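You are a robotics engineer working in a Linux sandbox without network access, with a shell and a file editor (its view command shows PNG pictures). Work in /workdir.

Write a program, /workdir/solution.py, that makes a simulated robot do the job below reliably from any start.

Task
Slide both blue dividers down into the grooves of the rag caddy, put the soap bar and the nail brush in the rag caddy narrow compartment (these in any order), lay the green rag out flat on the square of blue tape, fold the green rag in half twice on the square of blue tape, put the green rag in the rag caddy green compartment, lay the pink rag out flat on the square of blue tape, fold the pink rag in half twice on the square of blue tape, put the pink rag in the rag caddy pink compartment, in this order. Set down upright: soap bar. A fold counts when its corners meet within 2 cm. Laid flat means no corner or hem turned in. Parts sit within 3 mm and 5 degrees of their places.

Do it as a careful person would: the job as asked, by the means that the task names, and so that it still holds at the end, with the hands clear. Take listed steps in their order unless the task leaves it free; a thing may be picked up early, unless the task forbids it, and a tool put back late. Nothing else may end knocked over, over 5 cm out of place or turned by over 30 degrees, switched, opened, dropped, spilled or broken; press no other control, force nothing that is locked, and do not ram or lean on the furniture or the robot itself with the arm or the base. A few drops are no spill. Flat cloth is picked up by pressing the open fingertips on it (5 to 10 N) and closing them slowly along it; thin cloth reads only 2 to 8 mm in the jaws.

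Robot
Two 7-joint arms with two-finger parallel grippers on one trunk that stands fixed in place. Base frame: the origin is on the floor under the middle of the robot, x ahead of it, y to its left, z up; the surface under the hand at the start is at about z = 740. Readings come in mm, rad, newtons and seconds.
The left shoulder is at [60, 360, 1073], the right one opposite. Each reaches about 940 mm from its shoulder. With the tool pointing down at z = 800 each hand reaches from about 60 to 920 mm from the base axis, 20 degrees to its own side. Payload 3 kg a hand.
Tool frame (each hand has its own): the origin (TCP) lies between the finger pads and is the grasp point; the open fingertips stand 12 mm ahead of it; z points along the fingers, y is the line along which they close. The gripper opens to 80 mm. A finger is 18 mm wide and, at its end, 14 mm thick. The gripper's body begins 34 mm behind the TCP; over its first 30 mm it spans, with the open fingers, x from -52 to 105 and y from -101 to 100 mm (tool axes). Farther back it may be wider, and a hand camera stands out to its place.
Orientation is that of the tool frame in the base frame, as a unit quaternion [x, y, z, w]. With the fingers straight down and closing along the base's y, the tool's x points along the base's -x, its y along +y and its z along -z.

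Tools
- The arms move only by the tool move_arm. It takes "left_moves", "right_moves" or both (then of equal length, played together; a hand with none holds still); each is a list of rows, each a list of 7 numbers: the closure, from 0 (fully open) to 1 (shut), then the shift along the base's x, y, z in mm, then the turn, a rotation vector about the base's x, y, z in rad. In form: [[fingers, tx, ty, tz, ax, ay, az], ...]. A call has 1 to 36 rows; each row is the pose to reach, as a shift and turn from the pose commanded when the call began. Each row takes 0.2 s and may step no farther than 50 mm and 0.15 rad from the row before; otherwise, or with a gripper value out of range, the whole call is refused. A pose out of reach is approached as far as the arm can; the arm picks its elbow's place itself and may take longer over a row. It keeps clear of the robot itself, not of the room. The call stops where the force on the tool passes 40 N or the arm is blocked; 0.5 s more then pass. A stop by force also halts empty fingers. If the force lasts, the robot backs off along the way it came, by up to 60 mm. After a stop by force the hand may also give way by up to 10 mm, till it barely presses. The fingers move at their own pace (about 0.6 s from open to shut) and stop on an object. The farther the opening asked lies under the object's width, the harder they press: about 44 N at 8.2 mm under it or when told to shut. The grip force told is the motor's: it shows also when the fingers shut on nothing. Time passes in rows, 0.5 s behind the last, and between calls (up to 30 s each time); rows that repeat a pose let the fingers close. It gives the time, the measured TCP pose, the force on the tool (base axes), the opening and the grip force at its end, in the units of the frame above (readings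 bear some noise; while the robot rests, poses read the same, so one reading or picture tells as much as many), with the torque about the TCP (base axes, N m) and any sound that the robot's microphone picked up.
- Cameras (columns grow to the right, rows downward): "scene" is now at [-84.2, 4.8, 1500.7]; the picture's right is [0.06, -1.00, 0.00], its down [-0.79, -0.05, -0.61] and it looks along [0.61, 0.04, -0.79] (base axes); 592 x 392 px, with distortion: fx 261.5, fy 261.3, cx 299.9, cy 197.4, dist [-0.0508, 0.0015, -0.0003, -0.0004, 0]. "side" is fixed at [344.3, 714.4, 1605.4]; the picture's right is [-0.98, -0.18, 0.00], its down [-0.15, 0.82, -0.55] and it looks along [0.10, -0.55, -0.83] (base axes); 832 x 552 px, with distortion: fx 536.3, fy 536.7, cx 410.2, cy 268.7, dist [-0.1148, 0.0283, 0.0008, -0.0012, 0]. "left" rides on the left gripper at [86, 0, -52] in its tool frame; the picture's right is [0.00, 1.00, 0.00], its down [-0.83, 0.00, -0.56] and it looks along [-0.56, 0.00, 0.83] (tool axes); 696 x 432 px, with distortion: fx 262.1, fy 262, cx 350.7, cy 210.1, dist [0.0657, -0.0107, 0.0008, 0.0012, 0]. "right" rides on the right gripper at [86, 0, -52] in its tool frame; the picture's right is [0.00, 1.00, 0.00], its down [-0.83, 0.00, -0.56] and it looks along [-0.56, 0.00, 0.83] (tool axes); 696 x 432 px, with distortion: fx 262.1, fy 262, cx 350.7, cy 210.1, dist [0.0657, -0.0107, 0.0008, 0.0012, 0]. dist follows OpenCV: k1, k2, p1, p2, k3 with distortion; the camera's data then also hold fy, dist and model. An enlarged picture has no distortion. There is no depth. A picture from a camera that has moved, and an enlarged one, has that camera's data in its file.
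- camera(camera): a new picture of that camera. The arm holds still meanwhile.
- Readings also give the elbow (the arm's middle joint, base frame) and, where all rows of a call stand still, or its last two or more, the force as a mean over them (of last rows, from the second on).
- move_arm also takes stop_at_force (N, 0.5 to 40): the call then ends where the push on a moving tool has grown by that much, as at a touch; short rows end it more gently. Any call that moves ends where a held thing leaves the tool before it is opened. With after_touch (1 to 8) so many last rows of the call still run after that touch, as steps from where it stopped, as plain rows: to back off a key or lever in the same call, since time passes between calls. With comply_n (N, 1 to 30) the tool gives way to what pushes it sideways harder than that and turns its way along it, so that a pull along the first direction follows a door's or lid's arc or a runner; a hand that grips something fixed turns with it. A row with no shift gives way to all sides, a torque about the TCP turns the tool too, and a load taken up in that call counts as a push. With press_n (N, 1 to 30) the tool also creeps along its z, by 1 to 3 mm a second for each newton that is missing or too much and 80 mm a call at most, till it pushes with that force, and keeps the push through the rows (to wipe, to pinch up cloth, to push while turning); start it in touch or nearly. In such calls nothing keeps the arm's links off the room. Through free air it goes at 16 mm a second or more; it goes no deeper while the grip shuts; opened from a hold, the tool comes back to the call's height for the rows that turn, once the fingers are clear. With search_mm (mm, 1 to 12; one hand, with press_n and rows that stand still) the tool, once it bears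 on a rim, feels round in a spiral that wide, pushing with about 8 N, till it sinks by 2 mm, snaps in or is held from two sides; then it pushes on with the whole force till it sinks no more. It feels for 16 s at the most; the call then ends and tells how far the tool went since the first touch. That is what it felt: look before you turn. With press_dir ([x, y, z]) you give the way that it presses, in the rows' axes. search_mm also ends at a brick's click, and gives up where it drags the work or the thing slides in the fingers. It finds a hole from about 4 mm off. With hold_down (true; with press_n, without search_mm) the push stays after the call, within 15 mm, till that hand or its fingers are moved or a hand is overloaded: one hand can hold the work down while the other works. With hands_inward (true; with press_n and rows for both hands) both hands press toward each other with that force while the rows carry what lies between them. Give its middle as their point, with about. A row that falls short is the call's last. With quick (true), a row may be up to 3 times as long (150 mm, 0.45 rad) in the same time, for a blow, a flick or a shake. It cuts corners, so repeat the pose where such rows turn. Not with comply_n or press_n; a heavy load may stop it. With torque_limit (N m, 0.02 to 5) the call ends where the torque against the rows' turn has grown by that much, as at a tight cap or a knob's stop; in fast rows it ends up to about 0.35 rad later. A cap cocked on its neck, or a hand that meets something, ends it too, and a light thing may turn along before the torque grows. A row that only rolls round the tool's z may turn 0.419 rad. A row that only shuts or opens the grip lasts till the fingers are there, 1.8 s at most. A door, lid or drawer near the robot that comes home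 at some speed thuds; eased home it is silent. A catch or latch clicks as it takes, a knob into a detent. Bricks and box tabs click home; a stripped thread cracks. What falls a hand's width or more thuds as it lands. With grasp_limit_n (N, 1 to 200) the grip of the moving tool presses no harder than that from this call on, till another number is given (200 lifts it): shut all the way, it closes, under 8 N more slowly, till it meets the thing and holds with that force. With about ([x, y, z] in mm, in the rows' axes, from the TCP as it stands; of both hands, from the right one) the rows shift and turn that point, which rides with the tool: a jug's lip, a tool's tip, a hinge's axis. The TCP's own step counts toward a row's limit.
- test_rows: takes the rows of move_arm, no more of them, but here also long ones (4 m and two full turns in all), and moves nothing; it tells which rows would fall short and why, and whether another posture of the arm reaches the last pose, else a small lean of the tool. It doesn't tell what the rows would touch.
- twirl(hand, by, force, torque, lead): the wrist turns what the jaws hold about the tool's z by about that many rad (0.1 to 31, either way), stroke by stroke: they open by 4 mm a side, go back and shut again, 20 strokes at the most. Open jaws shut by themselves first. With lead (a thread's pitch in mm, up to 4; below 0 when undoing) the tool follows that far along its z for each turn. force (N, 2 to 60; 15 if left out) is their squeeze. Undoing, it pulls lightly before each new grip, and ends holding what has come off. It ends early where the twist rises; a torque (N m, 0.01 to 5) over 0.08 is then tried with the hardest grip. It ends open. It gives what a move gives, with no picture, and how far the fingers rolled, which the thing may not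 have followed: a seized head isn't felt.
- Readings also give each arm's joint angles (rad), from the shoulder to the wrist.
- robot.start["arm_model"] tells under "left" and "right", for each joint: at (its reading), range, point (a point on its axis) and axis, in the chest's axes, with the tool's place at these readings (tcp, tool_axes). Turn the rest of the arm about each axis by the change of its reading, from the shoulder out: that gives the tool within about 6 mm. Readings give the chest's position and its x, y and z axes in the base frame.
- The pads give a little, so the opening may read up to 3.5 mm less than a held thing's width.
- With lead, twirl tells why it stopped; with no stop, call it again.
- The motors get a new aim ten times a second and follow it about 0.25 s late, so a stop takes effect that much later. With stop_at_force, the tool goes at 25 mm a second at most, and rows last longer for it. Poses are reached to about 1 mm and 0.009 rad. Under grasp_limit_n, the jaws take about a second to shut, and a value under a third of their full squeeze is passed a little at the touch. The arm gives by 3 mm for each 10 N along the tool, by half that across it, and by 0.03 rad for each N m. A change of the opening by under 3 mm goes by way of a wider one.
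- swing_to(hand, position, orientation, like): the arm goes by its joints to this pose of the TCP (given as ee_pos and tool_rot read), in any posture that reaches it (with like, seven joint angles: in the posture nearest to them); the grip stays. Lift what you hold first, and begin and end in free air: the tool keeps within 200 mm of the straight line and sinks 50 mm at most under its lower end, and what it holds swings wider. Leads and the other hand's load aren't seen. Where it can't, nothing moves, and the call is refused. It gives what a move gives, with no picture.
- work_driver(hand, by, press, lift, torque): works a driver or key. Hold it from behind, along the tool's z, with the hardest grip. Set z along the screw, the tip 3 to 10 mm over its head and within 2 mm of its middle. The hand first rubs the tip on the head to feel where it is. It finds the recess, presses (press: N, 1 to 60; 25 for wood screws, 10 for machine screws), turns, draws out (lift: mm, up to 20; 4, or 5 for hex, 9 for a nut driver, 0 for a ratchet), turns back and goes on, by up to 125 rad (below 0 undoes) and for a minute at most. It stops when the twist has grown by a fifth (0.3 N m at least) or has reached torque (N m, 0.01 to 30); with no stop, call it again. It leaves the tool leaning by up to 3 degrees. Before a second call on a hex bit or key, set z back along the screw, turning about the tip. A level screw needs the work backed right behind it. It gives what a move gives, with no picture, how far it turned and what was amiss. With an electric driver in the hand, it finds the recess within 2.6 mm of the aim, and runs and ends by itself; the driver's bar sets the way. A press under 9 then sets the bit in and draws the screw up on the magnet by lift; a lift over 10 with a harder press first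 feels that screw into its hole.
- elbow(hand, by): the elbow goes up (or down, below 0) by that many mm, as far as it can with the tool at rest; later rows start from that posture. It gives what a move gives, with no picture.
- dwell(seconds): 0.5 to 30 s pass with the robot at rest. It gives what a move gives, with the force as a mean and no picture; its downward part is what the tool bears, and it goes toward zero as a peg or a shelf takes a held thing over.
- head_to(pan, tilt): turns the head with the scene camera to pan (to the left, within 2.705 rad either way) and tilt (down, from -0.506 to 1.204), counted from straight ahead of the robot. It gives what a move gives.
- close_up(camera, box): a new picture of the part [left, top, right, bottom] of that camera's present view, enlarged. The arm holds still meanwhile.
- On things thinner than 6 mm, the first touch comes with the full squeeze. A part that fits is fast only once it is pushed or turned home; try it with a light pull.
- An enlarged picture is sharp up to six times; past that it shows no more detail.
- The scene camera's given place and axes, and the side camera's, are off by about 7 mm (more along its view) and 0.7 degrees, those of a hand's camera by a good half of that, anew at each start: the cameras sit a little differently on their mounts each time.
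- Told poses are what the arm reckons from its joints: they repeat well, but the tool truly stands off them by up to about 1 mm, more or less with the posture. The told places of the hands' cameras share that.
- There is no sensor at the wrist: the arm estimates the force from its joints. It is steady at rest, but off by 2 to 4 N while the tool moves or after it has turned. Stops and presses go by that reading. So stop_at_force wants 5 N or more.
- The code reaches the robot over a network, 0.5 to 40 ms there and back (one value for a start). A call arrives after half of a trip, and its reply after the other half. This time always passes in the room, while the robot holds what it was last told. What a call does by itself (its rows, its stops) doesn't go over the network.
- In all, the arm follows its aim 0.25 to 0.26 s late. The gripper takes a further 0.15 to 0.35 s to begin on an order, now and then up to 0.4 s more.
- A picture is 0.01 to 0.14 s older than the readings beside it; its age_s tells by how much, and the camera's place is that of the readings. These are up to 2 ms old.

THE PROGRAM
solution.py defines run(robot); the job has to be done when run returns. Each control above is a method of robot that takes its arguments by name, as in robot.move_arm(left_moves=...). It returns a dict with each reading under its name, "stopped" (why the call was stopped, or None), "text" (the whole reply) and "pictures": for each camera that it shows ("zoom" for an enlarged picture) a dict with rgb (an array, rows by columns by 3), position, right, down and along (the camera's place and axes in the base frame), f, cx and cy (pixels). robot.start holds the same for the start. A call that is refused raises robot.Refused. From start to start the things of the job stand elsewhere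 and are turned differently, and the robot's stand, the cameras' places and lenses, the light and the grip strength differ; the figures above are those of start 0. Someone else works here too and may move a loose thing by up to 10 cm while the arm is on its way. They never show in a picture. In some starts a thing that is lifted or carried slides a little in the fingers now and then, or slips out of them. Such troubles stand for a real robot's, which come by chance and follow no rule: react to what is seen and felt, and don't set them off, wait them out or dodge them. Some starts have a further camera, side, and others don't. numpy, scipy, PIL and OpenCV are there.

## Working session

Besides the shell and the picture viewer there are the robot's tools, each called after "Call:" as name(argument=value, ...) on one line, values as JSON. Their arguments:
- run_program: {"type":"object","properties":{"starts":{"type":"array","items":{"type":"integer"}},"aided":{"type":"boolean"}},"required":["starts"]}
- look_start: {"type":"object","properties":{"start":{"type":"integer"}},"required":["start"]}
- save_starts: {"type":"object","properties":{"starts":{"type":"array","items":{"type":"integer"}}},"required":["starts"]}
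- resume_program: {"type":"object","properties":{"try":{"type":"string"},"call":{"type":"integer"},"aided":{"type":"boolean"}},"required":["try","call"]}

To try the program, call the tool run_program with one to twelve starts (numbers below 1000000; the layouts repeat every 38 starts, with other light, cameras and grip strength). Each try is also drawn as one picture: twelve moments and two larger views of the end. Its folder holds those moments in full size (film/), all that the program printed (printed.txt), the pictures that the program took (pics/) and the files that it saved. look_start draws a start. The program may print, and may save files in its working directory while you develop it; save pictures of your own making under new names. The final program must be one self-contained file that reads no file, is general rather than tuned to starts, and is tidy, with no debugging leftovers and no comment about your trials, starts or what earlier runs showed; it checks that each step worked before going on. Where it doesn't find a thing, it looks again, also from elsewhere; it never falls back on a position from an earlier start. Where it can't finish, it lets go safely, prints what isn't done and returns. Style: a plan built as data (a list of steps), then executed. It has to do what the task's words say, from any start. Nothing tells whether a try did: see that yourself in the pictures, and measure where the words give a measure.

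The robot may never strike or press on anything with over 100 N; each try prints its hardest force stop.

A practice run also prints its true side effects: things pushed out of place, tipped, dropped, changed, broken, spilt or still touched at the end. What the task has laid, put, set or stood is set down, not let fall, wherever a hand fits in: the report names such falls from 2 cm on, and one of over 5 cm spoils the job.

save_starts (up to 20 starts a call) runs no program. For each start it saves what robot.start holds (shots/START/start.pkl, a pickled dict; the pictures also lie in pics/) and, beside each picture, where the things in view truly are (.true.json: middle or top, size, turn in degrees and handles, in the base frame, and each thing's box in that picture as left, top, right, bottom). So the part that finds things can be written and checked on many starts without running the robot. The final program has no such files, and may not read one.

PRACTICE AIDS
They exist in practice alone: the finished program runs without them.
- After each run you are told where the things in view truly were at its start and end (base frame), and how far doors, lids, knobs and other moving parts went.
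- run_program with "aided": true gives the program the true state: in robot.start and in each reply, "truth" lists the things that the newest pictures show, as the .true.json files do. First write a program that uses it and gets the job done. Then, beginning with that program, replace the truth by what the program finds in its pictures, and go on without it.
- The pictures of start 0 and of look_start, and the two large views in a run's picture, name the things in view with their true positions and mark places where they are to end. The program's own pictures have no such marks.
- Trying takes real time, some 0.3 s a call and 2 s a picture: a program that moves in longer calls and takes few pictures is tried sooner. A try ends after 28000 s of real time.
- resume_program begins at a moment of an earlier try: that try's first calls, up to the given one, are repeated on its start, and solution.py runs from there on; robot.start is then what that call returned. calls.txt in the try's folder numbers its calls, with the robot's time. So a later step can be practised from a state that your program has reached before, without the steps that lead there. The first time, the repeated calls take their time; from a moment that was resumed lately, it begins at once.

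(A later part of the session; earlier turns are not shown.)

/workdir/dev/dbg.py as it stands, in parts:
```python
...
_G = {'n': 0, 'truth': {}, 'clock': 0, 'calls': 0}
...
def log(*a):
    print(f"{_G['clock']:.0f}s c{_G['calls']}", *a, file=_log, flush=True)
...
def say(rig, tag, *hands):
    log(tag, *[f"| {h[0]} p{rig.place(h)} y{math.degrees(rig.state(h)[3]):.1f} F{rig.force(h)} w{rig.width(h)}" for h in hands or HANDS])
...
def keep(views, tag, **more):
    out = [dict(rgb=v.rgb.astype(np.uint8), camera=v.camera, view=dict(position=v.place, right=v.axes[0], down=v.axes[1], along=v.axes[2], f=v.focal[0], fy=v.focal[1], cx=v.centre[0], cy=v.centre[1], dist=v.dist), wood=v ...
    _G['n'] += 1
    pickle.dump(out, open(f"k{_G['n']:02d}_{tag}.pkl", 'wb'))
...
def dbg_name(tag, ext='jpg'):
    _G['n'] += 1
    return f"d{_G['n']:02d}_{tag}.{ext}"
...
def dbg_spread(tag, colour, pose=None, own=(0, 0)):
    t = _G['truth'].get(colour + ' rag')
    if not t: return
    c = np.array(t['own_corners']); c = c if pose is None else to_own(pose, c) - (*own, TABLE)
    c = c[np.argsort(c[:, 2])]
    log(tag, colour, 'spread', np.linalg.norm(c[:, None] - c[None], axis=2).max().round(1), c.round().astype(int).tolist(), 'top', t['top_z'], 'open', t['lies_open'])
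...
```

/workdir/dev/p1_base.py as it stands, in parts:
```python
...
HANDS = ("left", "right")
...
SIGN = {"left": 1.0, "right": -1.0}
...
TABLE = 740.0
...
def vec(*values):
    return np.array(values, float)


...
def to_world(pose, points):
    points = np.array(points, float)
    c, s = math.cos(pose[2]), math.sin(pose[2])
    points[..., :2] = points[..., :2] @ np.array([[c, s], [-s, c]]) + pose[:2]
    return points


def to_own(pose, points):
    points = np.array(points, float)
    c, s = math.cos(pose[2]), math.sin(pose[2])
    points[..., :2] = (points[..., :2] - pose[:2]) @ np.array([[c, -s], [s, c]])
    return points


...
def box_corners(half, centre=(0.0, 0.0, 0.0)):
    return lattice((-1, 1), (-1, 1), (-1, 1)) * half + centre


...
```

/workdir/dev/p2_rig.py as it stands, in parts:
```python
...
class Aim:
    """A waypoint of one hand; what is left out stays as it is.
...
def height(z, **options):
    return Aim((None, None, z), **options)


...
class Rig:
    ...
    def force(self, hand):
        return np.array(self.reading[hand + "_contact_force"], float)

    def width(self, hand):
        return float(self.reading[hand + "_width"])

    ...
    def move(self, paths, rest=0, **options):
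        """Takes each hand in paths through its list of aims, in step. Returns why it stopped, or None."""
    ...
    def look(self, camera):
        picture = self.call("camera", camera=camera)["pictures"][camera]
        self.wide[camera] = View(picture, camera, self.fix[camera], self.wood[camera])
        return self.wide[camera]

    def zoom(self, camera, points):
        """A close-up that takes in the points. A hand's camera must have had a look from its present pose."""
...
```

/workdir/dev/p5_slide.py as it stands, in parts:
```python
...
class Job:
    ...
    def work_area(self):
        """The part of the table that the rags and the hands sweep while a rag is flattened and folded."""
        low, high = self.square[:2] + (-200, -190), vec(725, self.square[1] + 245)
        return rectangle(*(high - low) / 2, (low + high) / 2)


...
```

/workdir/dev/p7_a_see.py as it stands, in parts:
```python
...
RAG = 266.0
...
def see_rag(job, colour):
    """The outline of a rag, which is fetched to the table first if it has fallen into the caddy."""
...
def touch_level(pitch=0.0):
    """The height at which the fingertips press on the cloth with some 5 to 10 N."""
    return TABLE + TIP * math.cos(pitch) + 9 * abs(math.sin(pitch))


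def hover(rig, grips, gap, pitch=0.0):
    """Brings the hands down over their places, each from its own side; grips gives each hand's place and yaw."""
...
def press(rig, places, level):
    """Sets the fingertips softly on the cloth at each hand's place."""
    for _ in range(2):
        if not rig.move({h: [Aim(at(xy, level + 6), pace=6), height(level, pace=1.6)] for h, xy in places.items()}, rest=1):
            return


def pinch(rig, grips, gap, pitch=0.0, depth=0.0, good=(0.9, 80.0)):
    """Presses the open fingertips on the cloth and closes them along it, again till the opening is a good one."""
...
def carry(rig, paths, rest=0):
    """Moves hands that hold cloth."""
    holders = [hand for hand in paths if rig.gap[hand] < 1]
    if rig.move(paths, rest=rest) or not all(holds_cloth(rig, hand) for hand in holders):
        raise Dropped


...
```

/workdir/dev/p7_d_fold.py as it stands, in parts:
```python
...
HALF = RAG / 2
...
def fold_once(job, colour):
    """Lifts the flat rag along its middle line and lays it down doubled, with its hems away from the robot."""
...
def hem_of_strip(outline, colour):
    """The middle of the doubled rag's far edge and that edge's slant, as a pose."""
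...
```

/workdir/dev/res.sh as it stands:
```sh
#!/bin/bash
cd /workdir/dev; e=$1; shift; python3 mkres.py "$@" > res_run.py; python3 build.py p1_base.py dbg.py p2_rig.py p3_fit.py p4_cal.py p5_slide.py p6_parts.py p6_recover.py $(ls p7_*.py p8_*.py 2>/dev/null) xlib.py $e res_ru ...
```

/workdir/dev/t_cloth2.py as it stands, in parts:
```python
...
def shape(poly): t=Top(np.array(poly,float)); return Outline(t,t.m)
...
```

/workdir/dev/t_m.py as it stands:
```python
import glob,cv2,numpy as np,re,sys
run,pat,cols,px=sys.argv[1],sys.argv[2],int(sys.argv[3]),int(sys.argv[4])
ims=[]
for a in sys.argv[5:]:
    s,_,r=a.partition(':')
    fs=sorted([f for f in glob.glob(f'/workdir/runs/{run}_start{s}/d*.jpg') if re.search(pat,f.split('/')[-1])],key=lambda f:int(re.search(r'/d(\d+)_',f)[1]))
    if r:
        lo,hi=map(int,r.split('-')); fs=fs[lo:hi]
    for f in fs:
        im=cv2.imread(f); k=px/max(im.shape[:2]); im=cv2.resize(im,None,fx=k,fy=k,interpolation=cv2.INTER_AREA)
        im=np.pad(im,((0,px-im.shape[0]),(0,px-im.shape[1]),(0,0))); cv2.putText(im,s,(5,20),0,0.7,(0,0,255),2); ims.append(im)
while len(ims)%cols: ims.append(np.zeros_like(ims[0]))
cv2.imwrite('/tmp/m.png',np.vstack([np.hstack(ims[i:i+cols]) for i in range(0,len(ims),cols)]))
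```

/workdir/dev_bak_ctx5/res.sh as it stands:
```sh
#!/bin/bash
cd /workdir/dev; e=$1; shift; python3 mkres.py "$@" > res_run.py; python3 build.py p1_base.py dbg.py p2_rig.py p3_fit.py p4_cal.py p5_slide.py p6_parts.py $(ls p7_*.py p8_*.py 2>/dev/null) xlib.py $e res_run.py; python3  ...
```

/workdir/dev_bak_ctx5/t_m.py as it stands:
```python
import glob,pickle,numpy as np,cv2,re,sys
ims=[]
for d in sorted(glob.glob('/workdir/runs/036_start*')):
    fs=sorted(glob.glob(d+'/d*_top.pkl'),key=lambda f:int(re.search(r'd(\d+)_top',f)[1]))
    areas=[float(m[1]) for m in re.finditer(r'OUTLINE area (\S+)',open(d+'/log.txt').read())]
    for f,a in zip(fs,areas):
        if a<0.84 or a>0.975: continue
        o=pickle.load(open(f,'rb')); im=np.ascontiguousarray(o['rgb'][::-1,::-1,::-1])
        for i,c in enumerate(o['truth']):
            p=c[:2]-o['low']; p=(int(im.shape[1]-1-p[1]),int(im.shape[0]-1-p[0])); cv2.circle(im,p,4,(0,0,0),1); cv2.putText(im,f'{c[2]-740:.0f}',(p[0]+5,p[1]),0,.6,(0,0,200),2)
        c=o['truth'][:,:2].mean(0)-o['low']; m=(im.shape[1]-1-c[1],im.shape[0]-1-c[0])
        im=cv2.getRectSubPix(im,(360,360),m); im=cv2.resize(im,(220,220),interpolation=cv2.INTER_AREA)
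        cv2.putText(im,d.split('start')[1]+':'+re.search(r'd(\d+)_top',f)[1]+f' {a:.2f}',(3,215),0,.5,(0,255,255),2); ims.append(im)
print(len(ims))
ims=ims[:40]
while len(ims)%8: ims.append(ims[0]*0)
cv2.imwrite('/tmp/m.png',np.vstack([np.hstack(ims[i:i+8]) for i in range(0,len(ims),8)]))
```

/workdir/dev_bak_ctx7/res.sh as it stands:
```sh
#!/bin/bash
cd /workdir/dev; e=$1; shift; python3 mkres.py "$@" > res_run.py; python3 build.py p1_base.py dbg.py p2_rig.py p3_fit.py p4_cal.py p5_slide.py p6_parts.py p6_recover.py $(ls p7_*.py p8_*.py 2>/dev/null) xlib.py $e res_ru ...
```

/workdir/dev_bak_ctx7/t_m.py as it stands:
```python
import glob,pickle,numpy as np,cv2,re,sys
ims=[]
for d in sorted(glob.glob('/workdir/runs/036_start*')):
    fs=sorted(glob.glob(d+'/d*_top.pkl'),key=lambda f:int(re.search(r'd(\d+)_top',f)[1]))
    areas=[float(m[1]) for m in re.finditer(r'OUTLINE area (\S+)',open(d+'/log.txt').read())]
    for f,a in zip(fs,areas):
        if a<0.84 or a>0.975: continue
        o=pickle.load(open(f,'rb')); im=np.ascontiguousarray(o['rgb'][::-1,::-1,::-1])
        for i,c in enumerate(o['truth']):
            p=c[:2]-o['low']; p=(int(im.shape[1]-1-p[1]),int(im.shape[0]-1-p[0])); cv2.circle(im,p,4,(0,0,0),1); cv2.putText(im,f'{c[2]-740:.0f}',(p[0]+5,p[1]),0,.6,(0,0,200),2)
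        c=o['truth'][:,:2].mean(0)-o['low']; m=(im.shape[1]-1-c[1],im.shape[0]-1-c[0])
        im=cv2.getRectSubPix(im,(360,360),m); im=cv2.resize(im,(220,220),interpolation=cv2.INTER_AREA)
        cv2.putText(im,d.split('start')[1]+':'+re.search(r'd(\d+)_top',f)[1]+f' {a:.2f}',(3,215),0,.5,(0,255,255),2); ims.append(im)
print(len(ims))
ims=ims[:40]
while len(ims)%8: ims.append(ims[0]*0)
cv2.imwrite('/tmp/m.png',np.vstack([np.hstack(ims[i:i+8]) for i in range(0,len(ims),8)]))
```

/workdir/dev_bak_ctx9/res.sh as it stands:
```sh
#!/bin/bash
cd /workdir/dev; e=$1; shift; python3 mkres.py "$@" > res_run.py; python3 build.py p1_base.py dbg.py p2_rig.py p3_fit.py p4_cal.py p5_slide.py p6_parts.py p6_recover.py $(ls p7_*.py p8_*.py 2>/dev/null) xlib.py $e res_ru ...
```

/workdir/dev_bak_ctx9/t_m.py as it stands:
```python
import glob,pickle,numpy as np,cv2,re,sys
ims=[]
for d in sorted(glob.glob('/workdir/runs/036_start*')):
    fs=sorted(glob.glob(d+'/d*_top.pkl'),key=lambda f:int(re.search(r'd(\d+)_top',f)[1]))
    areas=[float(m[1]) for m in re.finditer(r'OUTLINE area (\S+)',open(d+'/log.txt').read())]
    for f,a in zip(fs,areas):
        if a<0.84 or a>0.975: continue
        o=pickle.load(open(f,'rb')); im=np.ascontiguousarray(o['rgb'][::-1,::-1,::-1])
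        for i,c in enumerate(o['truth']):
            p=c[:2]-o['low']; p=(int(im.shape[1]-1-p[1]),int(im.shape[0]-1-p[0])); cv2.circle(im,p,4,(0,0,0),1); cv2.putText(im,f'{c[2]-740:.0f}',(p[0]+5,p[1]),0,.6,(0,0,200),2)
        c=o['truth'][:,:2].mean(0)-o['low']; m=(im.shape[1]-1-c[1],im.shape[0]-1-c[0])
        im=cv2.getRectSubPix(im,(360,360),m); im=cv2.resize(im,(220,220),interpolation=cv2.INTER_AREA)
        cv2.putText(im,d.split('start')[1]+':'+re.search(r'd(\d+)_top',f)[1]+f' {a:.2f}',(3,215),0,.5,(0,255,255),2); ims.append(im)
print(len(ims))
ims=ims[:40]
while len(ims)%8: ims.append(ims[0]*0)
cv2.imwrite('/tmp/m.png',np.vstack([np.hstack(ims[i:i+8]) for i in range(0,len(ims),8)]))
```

```bash
cd /workdir/dev; cat xlib.py; cat x1.py | head -40
cp -r /workdir/dev /workdir/dev_bak_ctx10; grep -n "class Job" -A45 p5_slide.py; grep -n "^[A-Z_, ]* = " p1_base.py p3_fit.py p5_slide.py | cut -c1-150
```

```text
def peek(job, colour, tag):
    job.rags[colour] = job.work_area()
    o = see_rag(job, colour); t = _G['truth'][colour + ' rag']; c = np.array(t['own_corners'])
    log('PEEK', tag, f'area {o.area / RAG ** 2:.3f} c{len(o.clean_corners())}', 'sides', np.round(np.linalg.norm(c - np.roll(c, -1, 0), axis=1)).astype(int).tolist(), 'z', (c[:, 2] - 740).astype(int).tolist(), 'top', t['top_z'], 'open', t['lies_open'], c[:, :2].astype(int).tolist())
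    dbg_top(o.top, 'outline ' + tag, [], [p for _, p in o.clean_corners()], colour)
    return o, c[:, :2]


def snap(job, hand, xy, yaw, tag, z=45, pitch=0.0):
    rig = job.rig
    rig.travel(hand, xy + 22 * heading(yaw), TABLE + z, yaw, pitch, gap=80)
    rig.look(hand)
    v = rig.zoom(hand, box_corners(vec(25, 25, 5), at(xy, TABLE + 3)))
    im = np.ascontiguousarray(v.rgb[:, 132:-132, ::-1].astype(np.uint8)); cv2.putText(im, tag, (4, 420), 0, 0.8, (0, 255, 255), 2)
    cv2.imwrite(dbg_name('snap'), im)


def corners_now(job, colour):
    job.rig.look('scene')
    return np.array(_G['truth'][colour + ' rag']['own_corners'])


def exp(job, tag):
    rig = job.rig; colour = 'green'
    o, c = peek(job, colour, 'begin')
    c = c[np.argsort([bearing(p - c.mean(0)) for p in c])]   # near right, far right, far left, near left
    ends = {'left': c[3], 'right': c[1]}
    way = unit(ends['left'] - ends['right']); slant = wrap(bearing(way) - QUARTER)
    grips = {h: (ends[h] - SIGN[h] * 36 * way, facing(h)) for h in HANDS}
    pinch(rig, grips, 36)
    half = norm(grips['left'][0] - grips['right'][0]) / 2
    mid = (grips['left'][0] + grips['right'][0]) / 2
    start, goal = np.r_[mid, slant], vec(470, -60, 0)
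    carry(rig, {h: [Aim(at(to_world(start + s * (goal - start), vec(0, SIGN[h] * half)), TABLE + dz), facing(h) - s * slant, pace=30) for s, dz in ((0, 60), (0, 200), (1, 230))] for h in HANDS}, rest=3)
    lay(rig, 680, 1, 190, TABLE + 24)
    open_hands(rig, HANDS, 36)
    o, c = peek(job, colour, 'triangle')
    for k, (gap, depth, inset, mode) in enumerate(((16, 0, 45, 'bis'), (22, 0, 45, 'bis'), (22, -1.5, 70, 'bis'), (30, -1.5, 45, 'hem'), (22, 0, 45, 'across'), (18, 1.5, 70, 'across'), (30, 0, 70, 'bis'), (40, 0, 70, 'bis'))):
        t = corners_now(job, colour); near = np.argsort(t[:, 0])[:2]
        apex = t[near][np.argmax(t[near, 0]), :2]
        xy = apex + (inset, 0)
        yaw = {'bis': facing('left'), 'hem': -0.785, 'across': 0.0}[mode]
        rig.travel('left', xy, TOUCH + 18, yaw, gap=gap)
        rig.go('left', height(TOUCH + 3, pace=6), height(TOUCH - depth, pace=1.7), rest=1)
        z, F = rig.place('left')[2], rig.force('left')[2]
        rig.go('left', Aim(gap=0)); w = rig.width('left')
        rig.go('left', height(TOUCH + 60, pace=20), rest=1)
        u = corners_now(job, colour); v = rig.zoom('scene', box_corners(vec(70, 70, 40), at(xy, TABLE + 40))); cv2.imwrite(dbg_name('lift'), v.rgb[..., ::-1].astype(np.uint8))
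        log('TRIAL', gap, depth, inset, mode, 'z', z, 'F', F, 'w', w, '->', rig.width('left'), 'corner z before', (t[near, 2] - 740).round(), 'after', (u[near, 2] - 740).round(), 'moved', (u[near, :2] - t[near, :2]).round().tolist())
        rig.go('left', height(TOUCH + 1, pace=15)); rig.go('left', Aim(gap=gap + 2)); rig.go('left', height(TOUCH + 60))
    peek(job, colour, 'end')
54:class Job:
55-    def __init__(self, robot):
56-        self.rig = Rig(robot)
57-        self.square = None
58-        self.caddy = Loose("rag caddy", CADDY_OUTER, caddy_model, RIM + 2,
59-                           [((x, y), QUARTER, RIM + 1, 26, 7) for y in (20, -110) for x in (-86.5, 86.5)])
60-        self.board = Loose("divider board", PLATE[:2], board_model, POST_TOP,
61-                           [((x, 0), 0.0, POST_TOP + 2, 80, 66) for x in POSTS])
62-        self.dividers = [Part("divider", DIVIDER, "blue", rack, vec(-16, 0, 10), 26.0) for rack in RACKS]
63-        self.soap = Part("soap bar", SOAP, "yellow", SOAP_STAND, vec(0, 0, 8), 80.0)
64-        self.brush = Part("nail brush", BRUSH, "tan", BRUSH_STAND, vec(0, 0, 8), 80.0)
65-        for part in self.dividers + [self.soap, self.brush]:
66-            self.board.add(part, part.stand)
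67-        self.rags = {}
68-        self.outline = None
69-        self.chance = np.random.default_rng(0)
70-
71-    def bench(self):
72-        """Opposite corners of the part of the table that is searched and used."""
73-        return self.square[:2] + (-205, -490), self.square[:2] + (545, 830)
74-
75-    def station(self):
76-        """Where on the square a rag is laid: off its middle, away from the right shoulder and the other rag."""
77-        return self.square[:2] + (np.clip(450 - self.square[0], 0, 22), 14)
78-
79-    def work_area(self):
80-        """The part of the table that the rags and the hands sweep while a rag is flattened and folded."""
81-        low, high = self.square[:2] + (-200, -190), vec(725, self.square[1] + 245)
82-        return rectangle(*(high - low) / 2, (low + high) / 2)
83-
84-
85-def find_square(job):
86-    """Finds the tape, and learns from it how the cameras sit."""
87-    rig = job.rig
88-    for pan in (None, 0.0, 0.3, -0.3):
89-        if pan is not None:
90-            rig.park()
91-            rig.call("head_to", pan=pan, tilt=0.9)
92-            rig.look("scene")
93-        score, rough = match_pose(rig.wide["scene"], TAPE_LAYERS, np.radians(np.arange(-44, 46, 2)),
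94-                                  vec(100, -600), vec(1000, 600), 4.0)
95-        if score < 0.25:
96-            continue
97-        views = []
98-        for ahead, aside, above, yaw in ((-110, 150, 280, 0.3), (0, 170, 260, 1.57), (130, 170, 220, 2.6)):
99-            rig.move({h: [Aim((max(rough[0] + ahead, 430), rough[1] + SIGN[h] * aside, TABLE + above),
p1_base.py:15:HANDS = ("left", "right")
p1_base.py:16:OTHER = {"left": "right", "right": "left"}
p1_base.py:17:SIGN = {"left": 1.0, "right": -1.0}
p1_base.py:18:SHOULDER = {"left": np.array([60.0, 360.0]), "right": np.array([60.0, -360.0])}
p1_base.py:19:TABLE = 740.0
p1_base.py:20:TIP = 12.0
p1_base.py:21:TOUCH = TABLE + TIP
p1_base.py:22:DOWN = np.diag([-1.0, 1.0, -1.0])
p1_base.py:23:QUARTER = math.pi / 2
p3_fit.py:5:ON_TABLE, IN_JAWS, FREE = (0, 1, 5), (0, 1, 2, 4, 5), (0, 1, 2, 3, 4, 5)
p3_fit.py:147:TAPE_OUTER, TAPE_INNER = 175.0, 157.0
p3_fit.py:148:TAPE_MARKS = np.r_[outline_marks(rectangle(TAPE_OUTER, TAPE_OUTER), 0.2, 28, 7),
p3_fit.py:150:TAPE_LAYERS = [("blue", 0, lambda own: in_box(own, TAPE_OUTER, TAPE_OUTER) & ~in_box(own, TAPE_INNER, TAPE_INNER))]
p3_fit.py:152:FLOOR, RIM = 6.0, 40.0
p3_fit.py:153:CADDY_OUTER, CADDY_INNER = (90.0, 200.0), (83.0, 193.0)
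p3_fit.py:154:MATS = {"green": -109.9, "pink": 63.5}
p3_fit.py:155:GROOVES = (-23.2, 150.2)
p3_fit.py:156:NARROW = 173.2
p3_fit.py:157:MAT_MARKS = {colour: outline_marks(rectangle(80, 80, (0, y)), FLOOR + 0.3, 5, 4) for colour, y in MATS.items()}
p3_fit.py:158:CADDY_LAYERS = [("green", FLOOR, lambda own: in_box(own, 80, 80, (0, MATS["green"]))),
p3_fit.py:162:PLATE = vec(160, 40, 3)
p3_fit.py:163:POSTS, POST_TOP = (-15.0, -115.0), 20.0
p3_fit.py:164:DIVIDER, SOAP, BRUSH = vec(86.5, 3, 23), vec(13, 26, 18), vec(13, 32, 18)
p3_fit.py:165:RACKS = ((-65.0, -22.25), (-65.0, 22.25))
p3_fit.py:166:SOAP_STAND, BRUSH_STAND = (68.0, 0.0), (132.0, 0.0)
p3_fit.py:167:BARE_BOARD_LAYERS = [("dark", FLOOR, lambda own: 2.0 * in_box(own, 160, 40) - in_box(own, 180, 60))]
p3_fit.py:168:FULL_BOARD_LAYERS = [("dark", 20, lambda own: 1.5 * in_box(own, 160, 45) - 0.5 * in_box(own, 190, 90)),
```

```bash
cd /workdir/dev; cat > xlib.py <<'EOF'

def variant(count):
    import os
    try:
        n = int(open('/workdir/dev/counter').read()); open('/workdir/dev/counter', 'w').write(str(n + 1))
    except Exception as e:
        log('no counter', type(e).__name__); n = int.from_bytes(os.urandom(2), 'big')
    return n % count


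def corners_now(job, colour):
    job.rig.look('scene')
    return np.array(_G['truth'][colour + ' rag']['own_corners'])


def shot(job, tag, centre, half=(110, 170, 120), camera='scene'):
    rig = job.rig
    v = rig.zoom(camera, box_corners(vec(*half), centre))
    im = np.ascontiguousarray(v.rgb[..., ::-1].astype(np.uint8)); cv2.putText(im, tag, (4, im.shape[0] - 8), 0, 0.9, (0, 255, 255), 2)
    cv2.imwrite(dbg_name('shot'), im)


def hand_shot(job, hand, tag):
    v = job.rig.look(hand)
    im = np.ascontiguousarray(v.rgb[..., ::-1].astype(np.uint8)); cv2.putText(im, tag, (4, im.shape[0] - 8), 0, 0.9, (0, 255, 255), 2)
    cv2.imwrite(dbg_name('shot'), im)
    return v


def tell(tag, colour, pose):
    c = np.array(_G['truth'][colour + ' rag']['own_corners'])
    own = to_own(pose, c) - (0, 0, TABLE)
    log(tag, own.round().astype(int).tolist(), 'top', _G['truth'][colour + ' rag']['top_z'])
    return own


def zigzag(job, colour, depth=42, gap=56, push=2.0, arc=0.5, back=6, wide=60, shots=True):
    rig, hem = job.rig, hem_of_strip(job.outline, colour)
    insets = {"left": -108.0, "right": -20.0}
    yaws = {"left": 0.0, "right": math.pi}
    rig.look('scene'); own = tell('strip', colour, hem)
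    held = np.argsort(own[:, 1])[:2]; tail = np.argsort(own[:, 1])[2:]
    end = own[held, :2].mean(axis=0)
    pinch(rig, {h: (to_world(hem, vec(insets[h], end[1] + depth)), yaws[h] + hem[2]) for h in HANDS}, gap, -0.38, push, (2.0, 20))
    hand_shot(job, 'right', 'pinched'); tell('pinched', colour, hem)
    x, y = hem[0], job.square[1] - 50
    hang = RAG - depth
    carry(rig, {h: [height(TABLE + 60, pace=25), Aim((x + insets[h], y - 20, TABLE + hang + 20), yaws[h], pace=35),
                    Aim((None, y - 70, None), gentle=True)] for h in HANDS}, rest=2)
    hand_shot(job, 'right', 'hung'); tell('hung', colour, vec(x, y - 70, 0))
    ramp = ((-70, hang + 5), (30, hang - 45), (HALF + 25, HALF - depth + 15))
    carry(rig, {h: [Aim((None, y + dy, TABLE + dz), pace=30) for dy, dz in ramp] for h in HANDS}, rest=1)
    views = [hand_shot(job, h, 'tail') for h in HANDS]; keep(views, 'tail')
    own = tell('tail', colour, vec(x, y, 0))
    goal = own[tail, :2].mean(axis=0) + (x, y) - (end[0], -depth)
    reach = HALF - depth
    path = [(reach, reach + 12)] + [(reach * (1 - s), 12 + reach * ((1 - arc) * (1 - s) + arc * math.sqrt(1 - s * s))) for s in (0.35, 0.7)]
    carry(rig, {h: [Aim((goal[0] + insets[h], goal[1] + dy, TABLE + 12 + dz - 8), pace=20) for dy, dz in path] for h in HANDS}, rest=1)
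    hand_shot(job, 'right', 'over'); own = tell('over', colour, vec(x, y, 0))
    goal = own[tail, :2].mean(axis=0) + (x, y) - (end[0], -depth)
    level = touch_level(-0.38) + 1
    carry(rig, {h: [Aim((goal[0] + insets[h], goal[1] - back, level + 22), pace=12), Aim((None, goal[1], level + 7), pace=6)] for h in HANDS})
    press(rig, {h: goal + (insets[h], 0) for h in HANDS}, level)
    say(rig, 'down'); hand_shot(job, 'right', 'down'); tell('down', colour, vec(x, y, 0))
    rig.move({h: [Aim(gap=wide)] for h in HANDS})
    rig.move({h: [height(TABLE + 80, pace=20)] for h in HANDS})
    hand_shot(job, 'right', 'open'); tell('open', colour, vec(x, y, 0))
    dbg_spread('ZIGZAG', colour)
    shot(job, 'end', vec(x - 66, y + 66, TABLE), (90, 90, 10))
EOF
cat > x2.py <<'EOF'

def exp(job, tag):
    colour = 'green'
    log('variant', variant(100))
    job.rags[colour] = job.work_area(); job.outline = see_rag(job, colour)
    fold_once(job, colour)
    log('STRIP READY')
    zigzag(job, colour)
EOF
echo 0 > counter; ./res.sh x2.py 036:2:158
```

```text
2774 lines
```

Call:
resume_program(try="036_start2", call=158, aided=true)

```text
start 2: the program ran to its end; ended at 369 s after 35 calls; force stops 1, the hardest at 40 N; side effects: none; picture: runs/044_start2/film.png
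truly, at the start (base frame, mm): rag caddy middle [420.0, 228.0, 760.0], turned 179.0 degrees; divider middle [660.0, -221.0, 769.0], turned 40.0 degrees; divider middle [631.0, -188.0, 769.0], turned 40.0 degrees; soap bar middle [747.0, -119.0, 764.0], turned 130.0 degrees; rag caddy narrow compartment top [417.0, 54.0, 746.0], turned 179.0 degrees; nail brush middle [796.0, -77.0, 764.0], turned 130.0 degrees; green rag middle [353.0, -435.0, 758.0], its own corners [[291.0, -530.0, 741.0], [336.0, -447.0, 741.0], [355.0, -308.0, 741.0], [341.0, -489.0, 771.0]], 27% lying open; square of blue tape top [440.0, -140.0, 740.0], turned -90.0 degrees; rag caddy green compartment top [422.0, 337.0, 746.0], turned 179.0 degrees; pink rag middle [575.0, -434.0, 759.0], its own corners [[623.0, -445.0, 741.0], [584.0, -342.0, 750.0], [528.0, -341.0, 741.0], [549.0, -554.0, 741.0]], 34% lying open; rag caddy pink compartment top [419.0, 163.0, 746.0], turned 179.0 degrees; divider board middle [695.0, -163.0, 750.0], turned 40.0 degrees
truly, at the end (base frame, mm): rag caddy middle [459.0, 327.0, 760.0], turned 179.0 degrees; divider middle [799.0, -360.0, 769.0], turned 41.0 degrees; divider middle [771.0, -327.0, 769.0], turned 41.0 degrees; soap bar middle [887.0, -258.0, 764.0], turned 131.0 degrees; rag caddy narrow compartment top [457.0, 154.0, 746.0], turned 179.0 degrees; nail brush middle [935.0, -216.0, 764.0], turned 131.0 degrees; green rag middle [395.0, -99.0, 747.0], its own corners [[501.0, -129.0, 741.0], [417.0, -186.0, 741.0], [419.0, -90.0, 745.0], [456.0, -164.0, 746.0]], 31% lying open; square of blue tape top [440.0, -140.0, 740.0], turned -90.0 degrees; rag caddy green compartment top [460.0, 436.0, 746.0], turned 179.0 degrees; pink rag middle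 [575.0, -434.0, 759.0], its own corners [[623.0, -445.0, 741.0], [584.0, -342.0, 750.0], [528.0, -341.0, 741.0], [549.0, -554.0, 741.0]], 34% lying open; rag caddy pink compartment top [458.0, 263.0, 746.0], turned 179.0 degrees; divider board middle [835.0, -302.0, 750.0], turned 41.0 degrees
```

```bash
cd /workdir/dev; cat ../runs/044_start2/log.txt | cut -c1-220; python3 t_m.py 044 shot 3 600 2
```

```text
0s c1 variant 0
318s c4    corner err scene [-0.7 -0.2] [-2. -2.]
318s c4    corner err scene [-1.1  1.1] [-0.2  0.6]
318s c5    corner err scene [ 0.9 -0. ] [1.4 0.3]
318s c5    corner err scene [ 3.9 -0.2] [4.3 3.1]
323s c7 pressed | l p[440.8  -9.7 754.2] y-88.9 F[0.4 2.  5.7] w30.0 | r p[ 443.6 -237.1  754.1] y91.0 F[-0.1 -1.6  5.1] w30.0
324s c8 pinched | l p[440.3 -10.  754.2] y-88.9 F[ 0.2 -0.4  4.3] w2.3 | r p[ 444.3 -237.   754.1] y91.1 F[ 0.9 -0.8  6.6] w1.7
339s c16    strip box 132.5 269.1 0.493
339s c16 STRIP READY
339s c16 FOLD1 miss [ 8.  -1.2  7. ] [ 6.  -1.1  2. ] corners [[-13, -131, 1], [-5, -132, 8], [-7, 132, 5], [-1, 131, 7]] top 758.0
339s c16    strip slant 0.023 x [-129.5    0.2] y 261.8 area 0.493
339s c17 strip [[-1, 131, 7], [-7, 132, 5], [-13, -131, 1], [-5, -132, 8]] top 758.0
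347s c19 pressed | l p[ 399.6 -219.7  756.5] y1.1 F[0.4 1.4 8.1] w56.0 | r p[ 487.6 -216.2  756.9] y181.3 F[-1.4 -1.1 16. ] w55.9
353s c20 pinched | l p[ 399.4 -220.2  756.6] y1.3 F[1.8 1.5 8.6] w7.6 | r p[ 488.8 -216.6  756.7] y181.1 F[ 1.3 -1.4 11.8] w9.3
353s c21 pinched [[4, 107, 6], [-6, 111, 6], [-11, -111, 0], [-4, -115, 4]] top 763.0
356s c23 hung [[0, 15, 29], [-76, -6, 1], [-33, -10, 177], [-11, -20, 202]] top 987.0
359s c26 tail [[0, 26, 1], [-96, -7, 1], [-32, 141, 44], [-10, 138, 69]] top 853.0
361s c28 over [[-3, 59, 1], [-89, 1, 1], [-81, 96, 3], [-48, 58, 24]] top 808.0
365s c30 down | l p[ 359.5 -117.2  757.9] y-0.2 F[-0.5  1.9 15.9] w3.0 | r p[ 447.9 -117.1  757.2] y180.1 F[-1.5 -1.7  6.3] w8.9
365s c31 down [[-4, 60, 1], [-88, 3, 1], [-82, 98, 4], [-49, 40, 4]] top 765.0
369s c34 open [[-4, 60, 1], [-88, 3, 1], [-86, 99, 5], [-49, 25, 6]] top 770.0
369s c34 ZIGZAG green spread 101.5 [[501, -129, 741], [417, -186, 741], [419, -90, 745], [456, -164, 746]] top 770.0 open 0.31
369s c35 done
```

View /tmp/m.png

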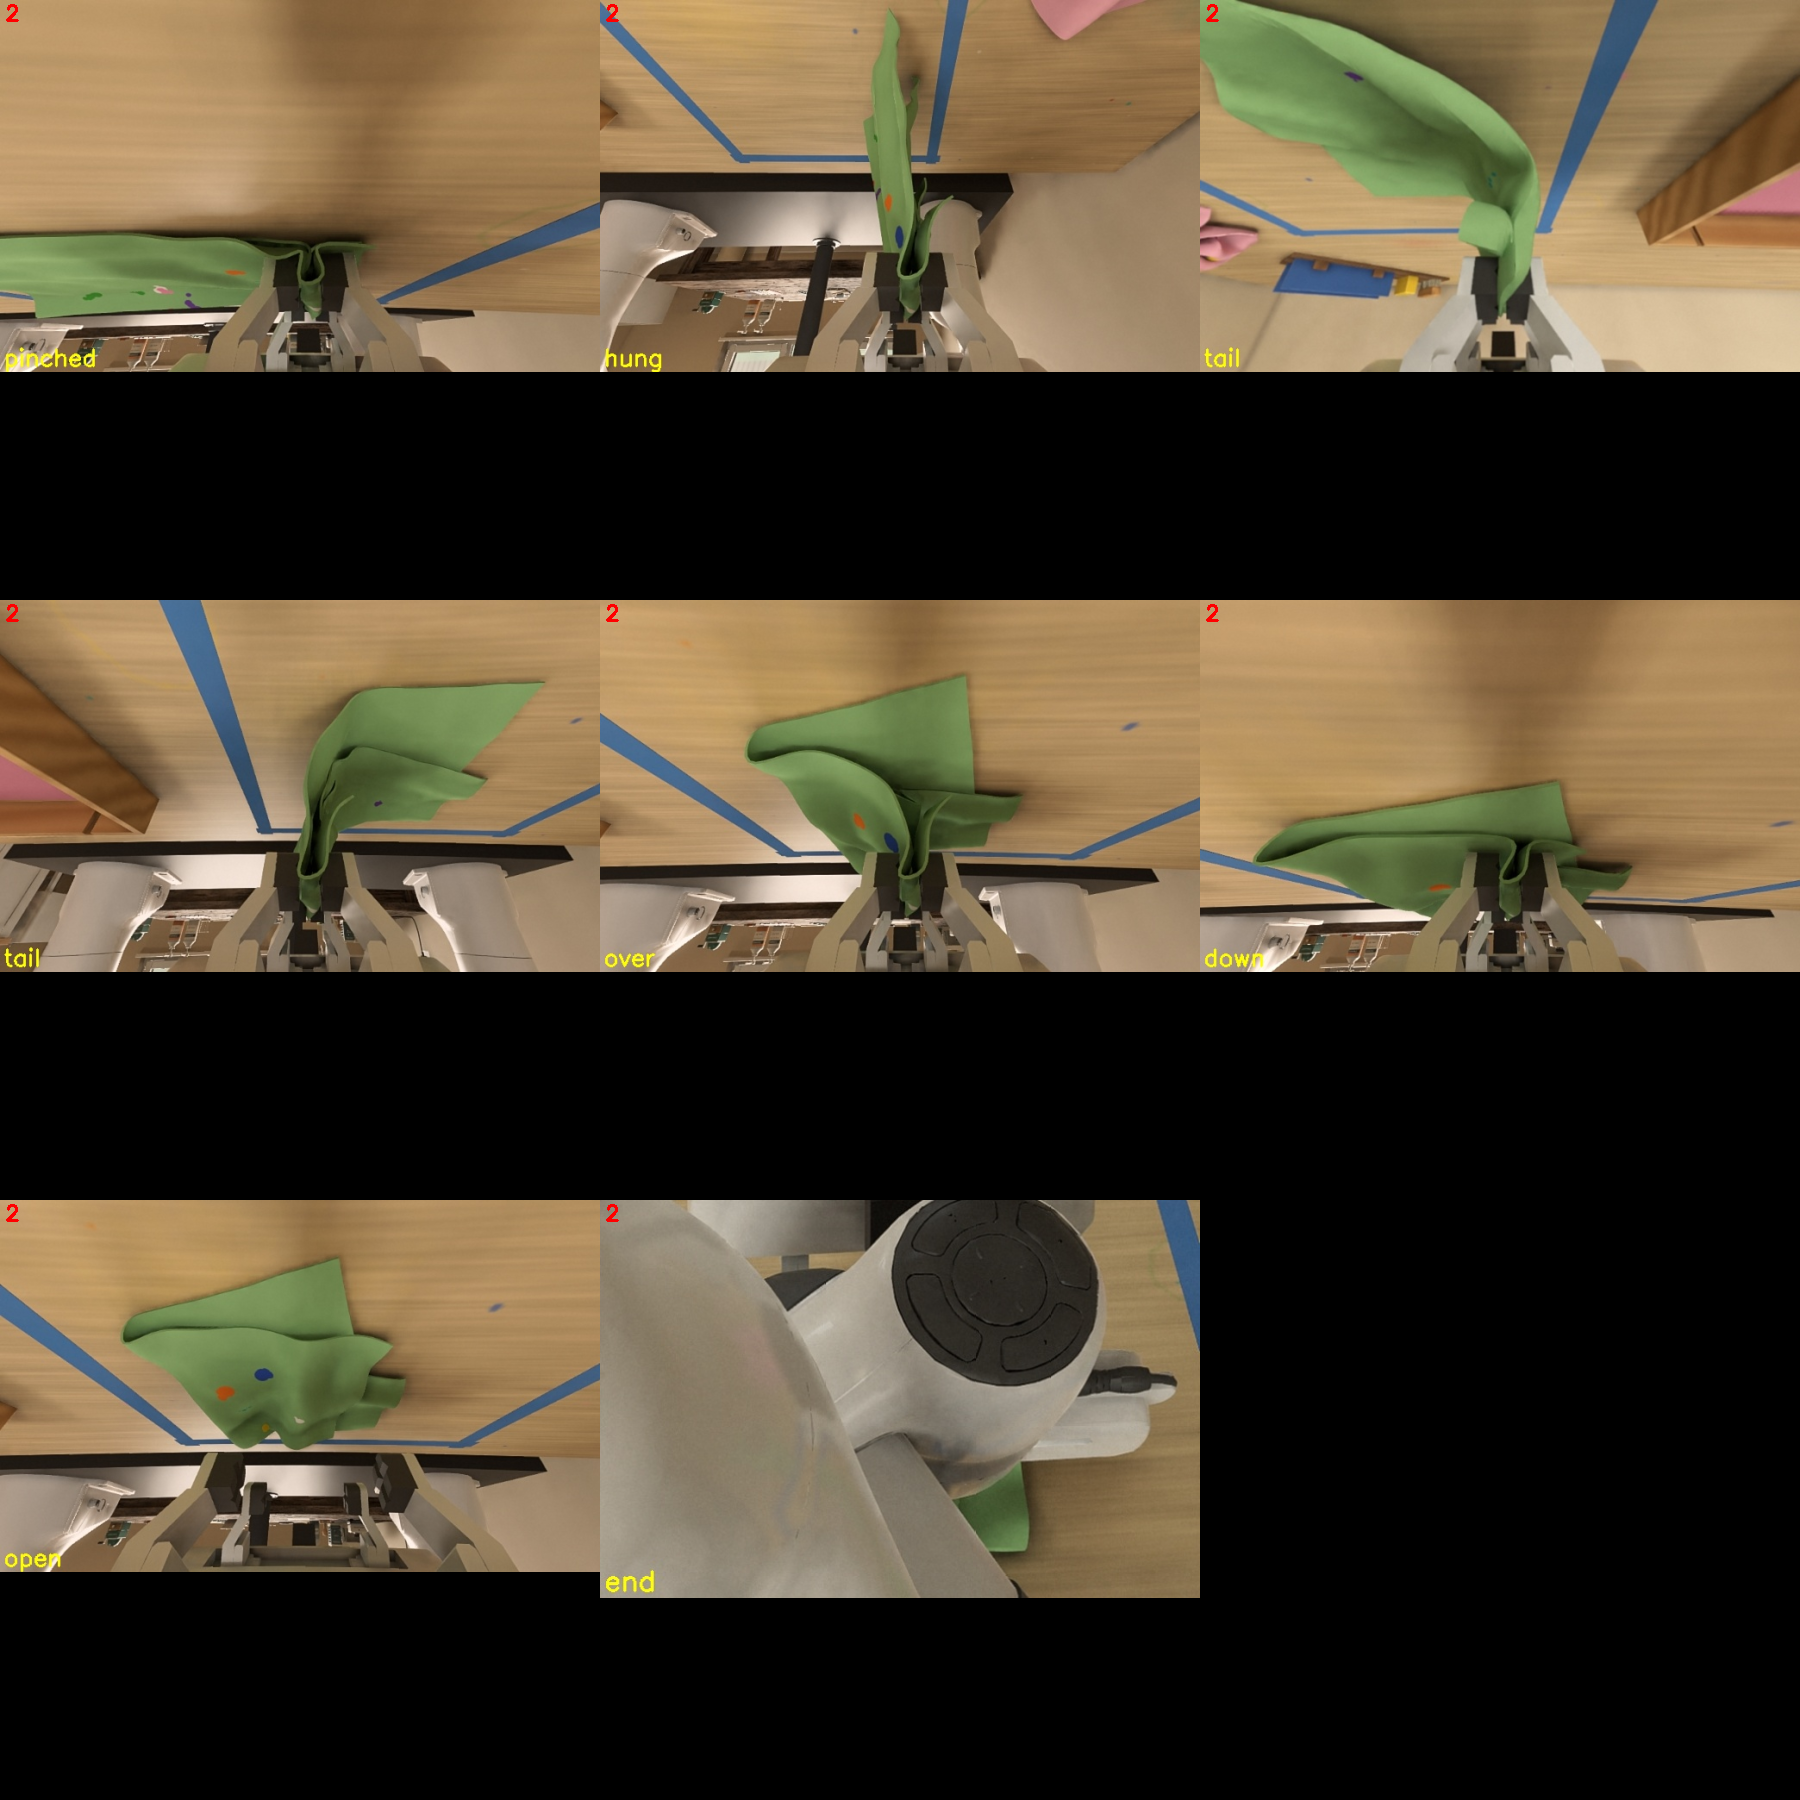

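```bash
cd /workdir/dev; cat counter; cat >> xlib.py <<'EOF'


def inverted(job, colour, gap=80, push=2.0, off=(0, 0), pre=0.5, insets=(-108.0, -20.0), shots=True, rows=1):
    rig, hem = job.rig, hem_of_strip(job.outline, colour)
    insets = dict(zip(HANDS, insets)); off = dict(zip(HANDS, off))
    yaws = {"left": 0.0, "right": math.pi}
    rig.look('scene'); tell('strip', colour, hem)
    grips = {h: (to_world(hem, vec(insets[h], off[h])), yaws[h] + hem[2]) for h in HANDS}
    hover(rig, grips, gap, -0.38)
    press(rig, {h: grips[h][0] for h in HANDS}, touch_level(-0.38) - push)
    log('pressed', [rig.force(h)[2] for h in HANDS])
    rig.move({h: [Aim(gap=0, rows=rows)] for h in HANDS})
    log('widths', [rig.width(h) for h in HANDS])
    hand_shot(job, 'left', 'pinched'); hand_shot(job, 'right', 'pinched'); tell('pinched', colour, hem)
    y = job.square[1]; top = 148 - (gap - 56) / 2
    carry(rig, {h: [height(TABLE + 60, pace=25), height(TABLE + top, pace=35),
                    Aim((hem[0] + insets[h], y - 130, None), yaws[h], roll=-SIGN[h] * pre, pace=30)] for h in HANDS}, rest=2)
    hand_shot(job, 'right', 'hung'); tell('hung', colour, vec(hem[0], y - 130, 0)); log('widths', [rig.width(h) for h in HANDS])
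    ramp = ((-130, top - 14, pre), (20, top - 46, pre), (80, 70 - (gap - 56) / 4, 0.9 * pre), (110, 32, 0.1))
    carry(rig, {h: [Aim((None, y + dy, TABLE + dz), roll=-SIGN[h] * roll, pace=25) for dy, dz, roll in ramp] for h in HANDS})
    hand_shot(job, 'right', 'down'); tell('down', colour, vec(hem[0], y, 0))
    rig.move({h: [Aim(gap=24)] for h in HANDS})
    rig.move({h: [height(TABLE + 80, roll=0, pace=20)] for h in HANDS})
    hand_shot(job, 'right', 'open'); tell('open', colour, vec(hem[0], y, 0))
    dbg_spread('INVERTED', colour)
EOF
cat > x2.py <<'EOF'

def exp(job, tag):
    colour = 'green'
    options = [dict(gap=80), dict(gap=68), dict(gap=80, off=(4, -3))][variant(3)]
    log('variant', options)
    job.rags[colour] = job.work_area(); job.outline = see_rag(job, colour)
    fold_once(job, colour)
    inverted(job, colour, **options)
EOF
echo 0 > counter; ./res.sh x2.py 036:2:158
```

```text
12799 lines
```

Call:
resume_program(try="036_start2", call=158, aided=true)

```text
start 2: the program ran to its end; ended at 362 s after 29 calls; force stops 0; side effects: none; picture: runs/045_start2/film.png
truly, at the start (base frame, mm): rag caddy middle [420.0, 228.0, 760.0], turned 179.0 degrees; divider middle [660.0, -221.0, 769.0], turned 40.0 degrees; divider middle [631.0, -188.0, 769.0], turned 40.0 degrees; soap bar middle [747.0, -119.0, 764.0], turned 130.0 degrees; rag caddy narrow compartment top [417.0, 54.0, 746.0], turned 179.0 degrees; nail brush middle [796.0, -77.0, 764.0], turned 130.0 degrees; green rag middle [353.0, -435.0, 758.0], its own corners [[291.0, -530.0, 741.0], [336.0, -447.0, 741.0], [355.0, -308.0, 741.0], [341.0, -489.0, 771.0]], 27% lying open; square of blue tape top [440.0, -140.0, 740.0], turned -90.0 degrees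; rag caddy green compartment top [422.0, 337.0, 746.0], turned 179.0 degrees; pink rag middle [575.0, -434.0, 759.0], its own corners [[623.0, -445.0, 741.0], [584.0, -342.0, 750.0], [528.0, -341.0, 741.0], [549.0, -554.0, 741.0]], 34% lying open; rag caddy pink compartment top [419.0, 163.0, 746.0], turned 179.0 degrees; divider board middle [695.0, -163.0, 750.0], turned 40.0 degrees
truly, at the end (base frame, mm): rag caddy middle [459.0, 327.0, 760.0], turned 179.0 degrees; divider middle [799.0, -360.0, 769.0], turned 41.0 degrees; divider middle [771.0, -327.0, 769.0], turned 41.0 degrees; soap bar middle [887.0, -258.0, 764.0], turned 131.0 degrees; rag caddy narrow compartment top [457.0, 154.0, 746.0], turned 179.0 degrees; nail brush middle [935.0, -216.0, 764.0], turned 131.0 degrees; green rag middle [438.0, -56.0, 746.0], its own corners [[515.0, -107.0, 741.0], [507.0, -111.0, 741.0], [492.0, -117.0, 745.0], [501.0, -117.0, 753.0]], 26% lying open; square of blue tape top [440.0, -140.0, 740.0], turned -90.0 degrees; rag caddy green compartment top [460.0, 436.0, 746.0], turned 179.0 degrees; pink rag middle [575.0, -434.0, 759.0], its own corners [[623.0, -445.0, 741.0], [584.0, -342.0, 750.0], [528.0, -341.0, 741.0], [549.0, -554.0, 741.0]], 34% lying open; rag caddy pink compartment top [458.0, 263.0, 746.0], turned 179.0 degrees
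```

Call:
resume_program(try="036_start2", call=158, aided=true)

```text
start 2: the program ran to its end; ended at 369 s after 29 calls; force stops 0; side effects: none; picture: runs/046_start2/film.png
truly, at the start (base frame, mm): rag caddy middle [420.0, 228.0, 760.0], turned 179.0 degrees; divider middle [660.0, -221.0, 769.0], turned 40.0 degrees; divider middle [631.0, -188.0, 769.0], turned 40.0 degrees; soap bar middle [747.0, -119.0, 764.0], turned 130.0 degrees; rag caddy narrow compartment top [417.0, 54.0, 746.0], turned 179.0 degrees; nail brush middle [796.0, -77.0, 764.0], turned 130.0 degrees; green rag middle [353.0, -435.0, 758.0], its own corners [[291.0, -530.0, 741.0], [336.0, -447.0, 741.0], [355.0, -308.0, 741.0], [341.0, -489.0, 771.0]], 27% lying open; square of blue tape top [440.0, -140.0, 740.0], turned -90.0 degrees; rag caddy green compartment top [422.0, 337.0, 746.0], turned 179.0 degrees; pink rag middle [575.0, -434.0, 759.0], its own corners [[623.0, -445.0, 741.0], [584.0, -342.0, 750.0], [528.0, -341.0, 741.0], [549.0, -554.0, 741.0]], 34% lying open; rag caddy pink compartment top [419.0, 163.0, 746.0], turned 179.0 degrees; divider board middle [695.0, -163.0, 750.0], turned 40.0 degrees
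truly, at the end (base frame, mm): rag caddy middle [459.0, 327.0, 760.0], turned 179.0 degrees; divider middle [799.0, -360.0, 769.0], turned 41.0 degrees; divider middle [771.0, -327.0, 769.0], turned 41.0 degrees; soap bar middle [887.0, -258.0, 764.0], turned 131.0 degrees; rag caddy narrow compartment top [457.0, 154.0, 746.0], turned 179.0 degrees; green rag middle [434.0, -64.0, 745.0], its own corners [[498.0, -123.0, 741.0], [479.0, -138.0, 741.0], [488.0, -132.0, 744.0], [496.0, -132.0, 752.0]], 26% lying open; square of blue tape top [440.0, -140.0, 740.0], turned -90.0 degrees; rag caddy green compartment top [460.0, 436.0, 746.0], turned 179.0 degrees; pink rag middle [575.0, -434.0, 759.0], its own corners [[623.0, -445.0, 741.0], [584.0, -342.0, 750.0], [528.0, -341.0, 741.0], [549.0, -554.0, 741.0]], 34% lying open; rag caddy pink compartment top [458.0, 263.0, 746.0], turned 179.0 degrees; divider board middle [835.0, -302.0, 750.0], turned 41.0 degrees
```

Call:
resume_program(try="036_start2", call=158, aided=true)

```text
start 2: the program ran to its end; ended at 366 s after 29 calls; force stops 0; side effects: none; picture: runs/047_start2/film.png
truly, at the start (base frame, mm): rag caddy middle [420.0, 228.0, 760.0], turned 179.0 degrees; divider middle [660.0, -221.0, 769.0], turned 40.0 degrees; divider middle [631.0, -188.0, 769.0], turned 40.0 degrees; soap bar middle [747.0, -119.0, 764.0], turned 130.0 degrees; rag caddy narrow compartment top [417.0, 54.0, 746.0], turned 179.0 degrees; nail brush middle [796.0, -77.0, 764.0], turned 130.0 degrees; green rag middle [353.0, -435.0, 758.0], its own corners [[291.0, -530.0, 741.0], [336.0, -447.0, 741.0], [355.0, -308.0, 741.0], [341.0, -489.0, 771.0]], 27% lying open; square of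 blue tape top [440.0, -140.0, 740.0], turned -90.0 degrees; rag caddy green compartment top [422.0, 337.0, 746.0], turned 179.0 degrees; pink rag middle [575.0, -434.0, 759.0], its own corners [[623.0, -445.0, 741.0], [584.0, -342.0, 750.0], [528.0, -341.0, 741.0], [549.0, -554.0, 741.0]], 34% lying open; rag caddy pink compartment top [419.0, 163.0, 746.0], turned 179.0 degrees; divider board middle [695.0, -163.0, 750.0], turned 40.0 degrees
truly, at the end (base frame, mm): rag caddy middle [459.0, 327.0, 760.0], turned 179.0 degrees; divider middle [799.0, -360.0, 769.0], turned 41.0 degrees; divider middle [771.0, -327.0, 769.0], turned 41.0 degrees; soap bar middle [887.0, -258.0, 764.0], turned 131.0 degrees; rag caddy narrow compartment top [457.0, 154.0, 746.0], turned 179.0 degrees; green rag middle [434.0, -59.0, 747.0], its own corners [[488.0, -122.0, 741.0], [458.0, -123.0, 741.0], [501.0, -116.0, 741.0], [503.0, -117.0, 748.0]], 26% lying open; square of blue tape top [440.0, -140.0, 740.0], turned -90.0 degrees; rag caddy green compartment top [460.0, 436.0, 746.0], turned 179.0 degrees; pink rag middle [575.0, -434.0, 759.0], its own corners [[623.0, -445.0, 741.0], [584.0, -342.0, 750.0], [528.0, -341.0, 741.0], [549.0, -554.0, 741.0]], 34% lying open; rag caddy pink compartment top [458.0, 263.0, 746.0], turned 179.0 degrees; divider board middle [835.0, -302.0, 750.0], turned 41.0 degrees
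```

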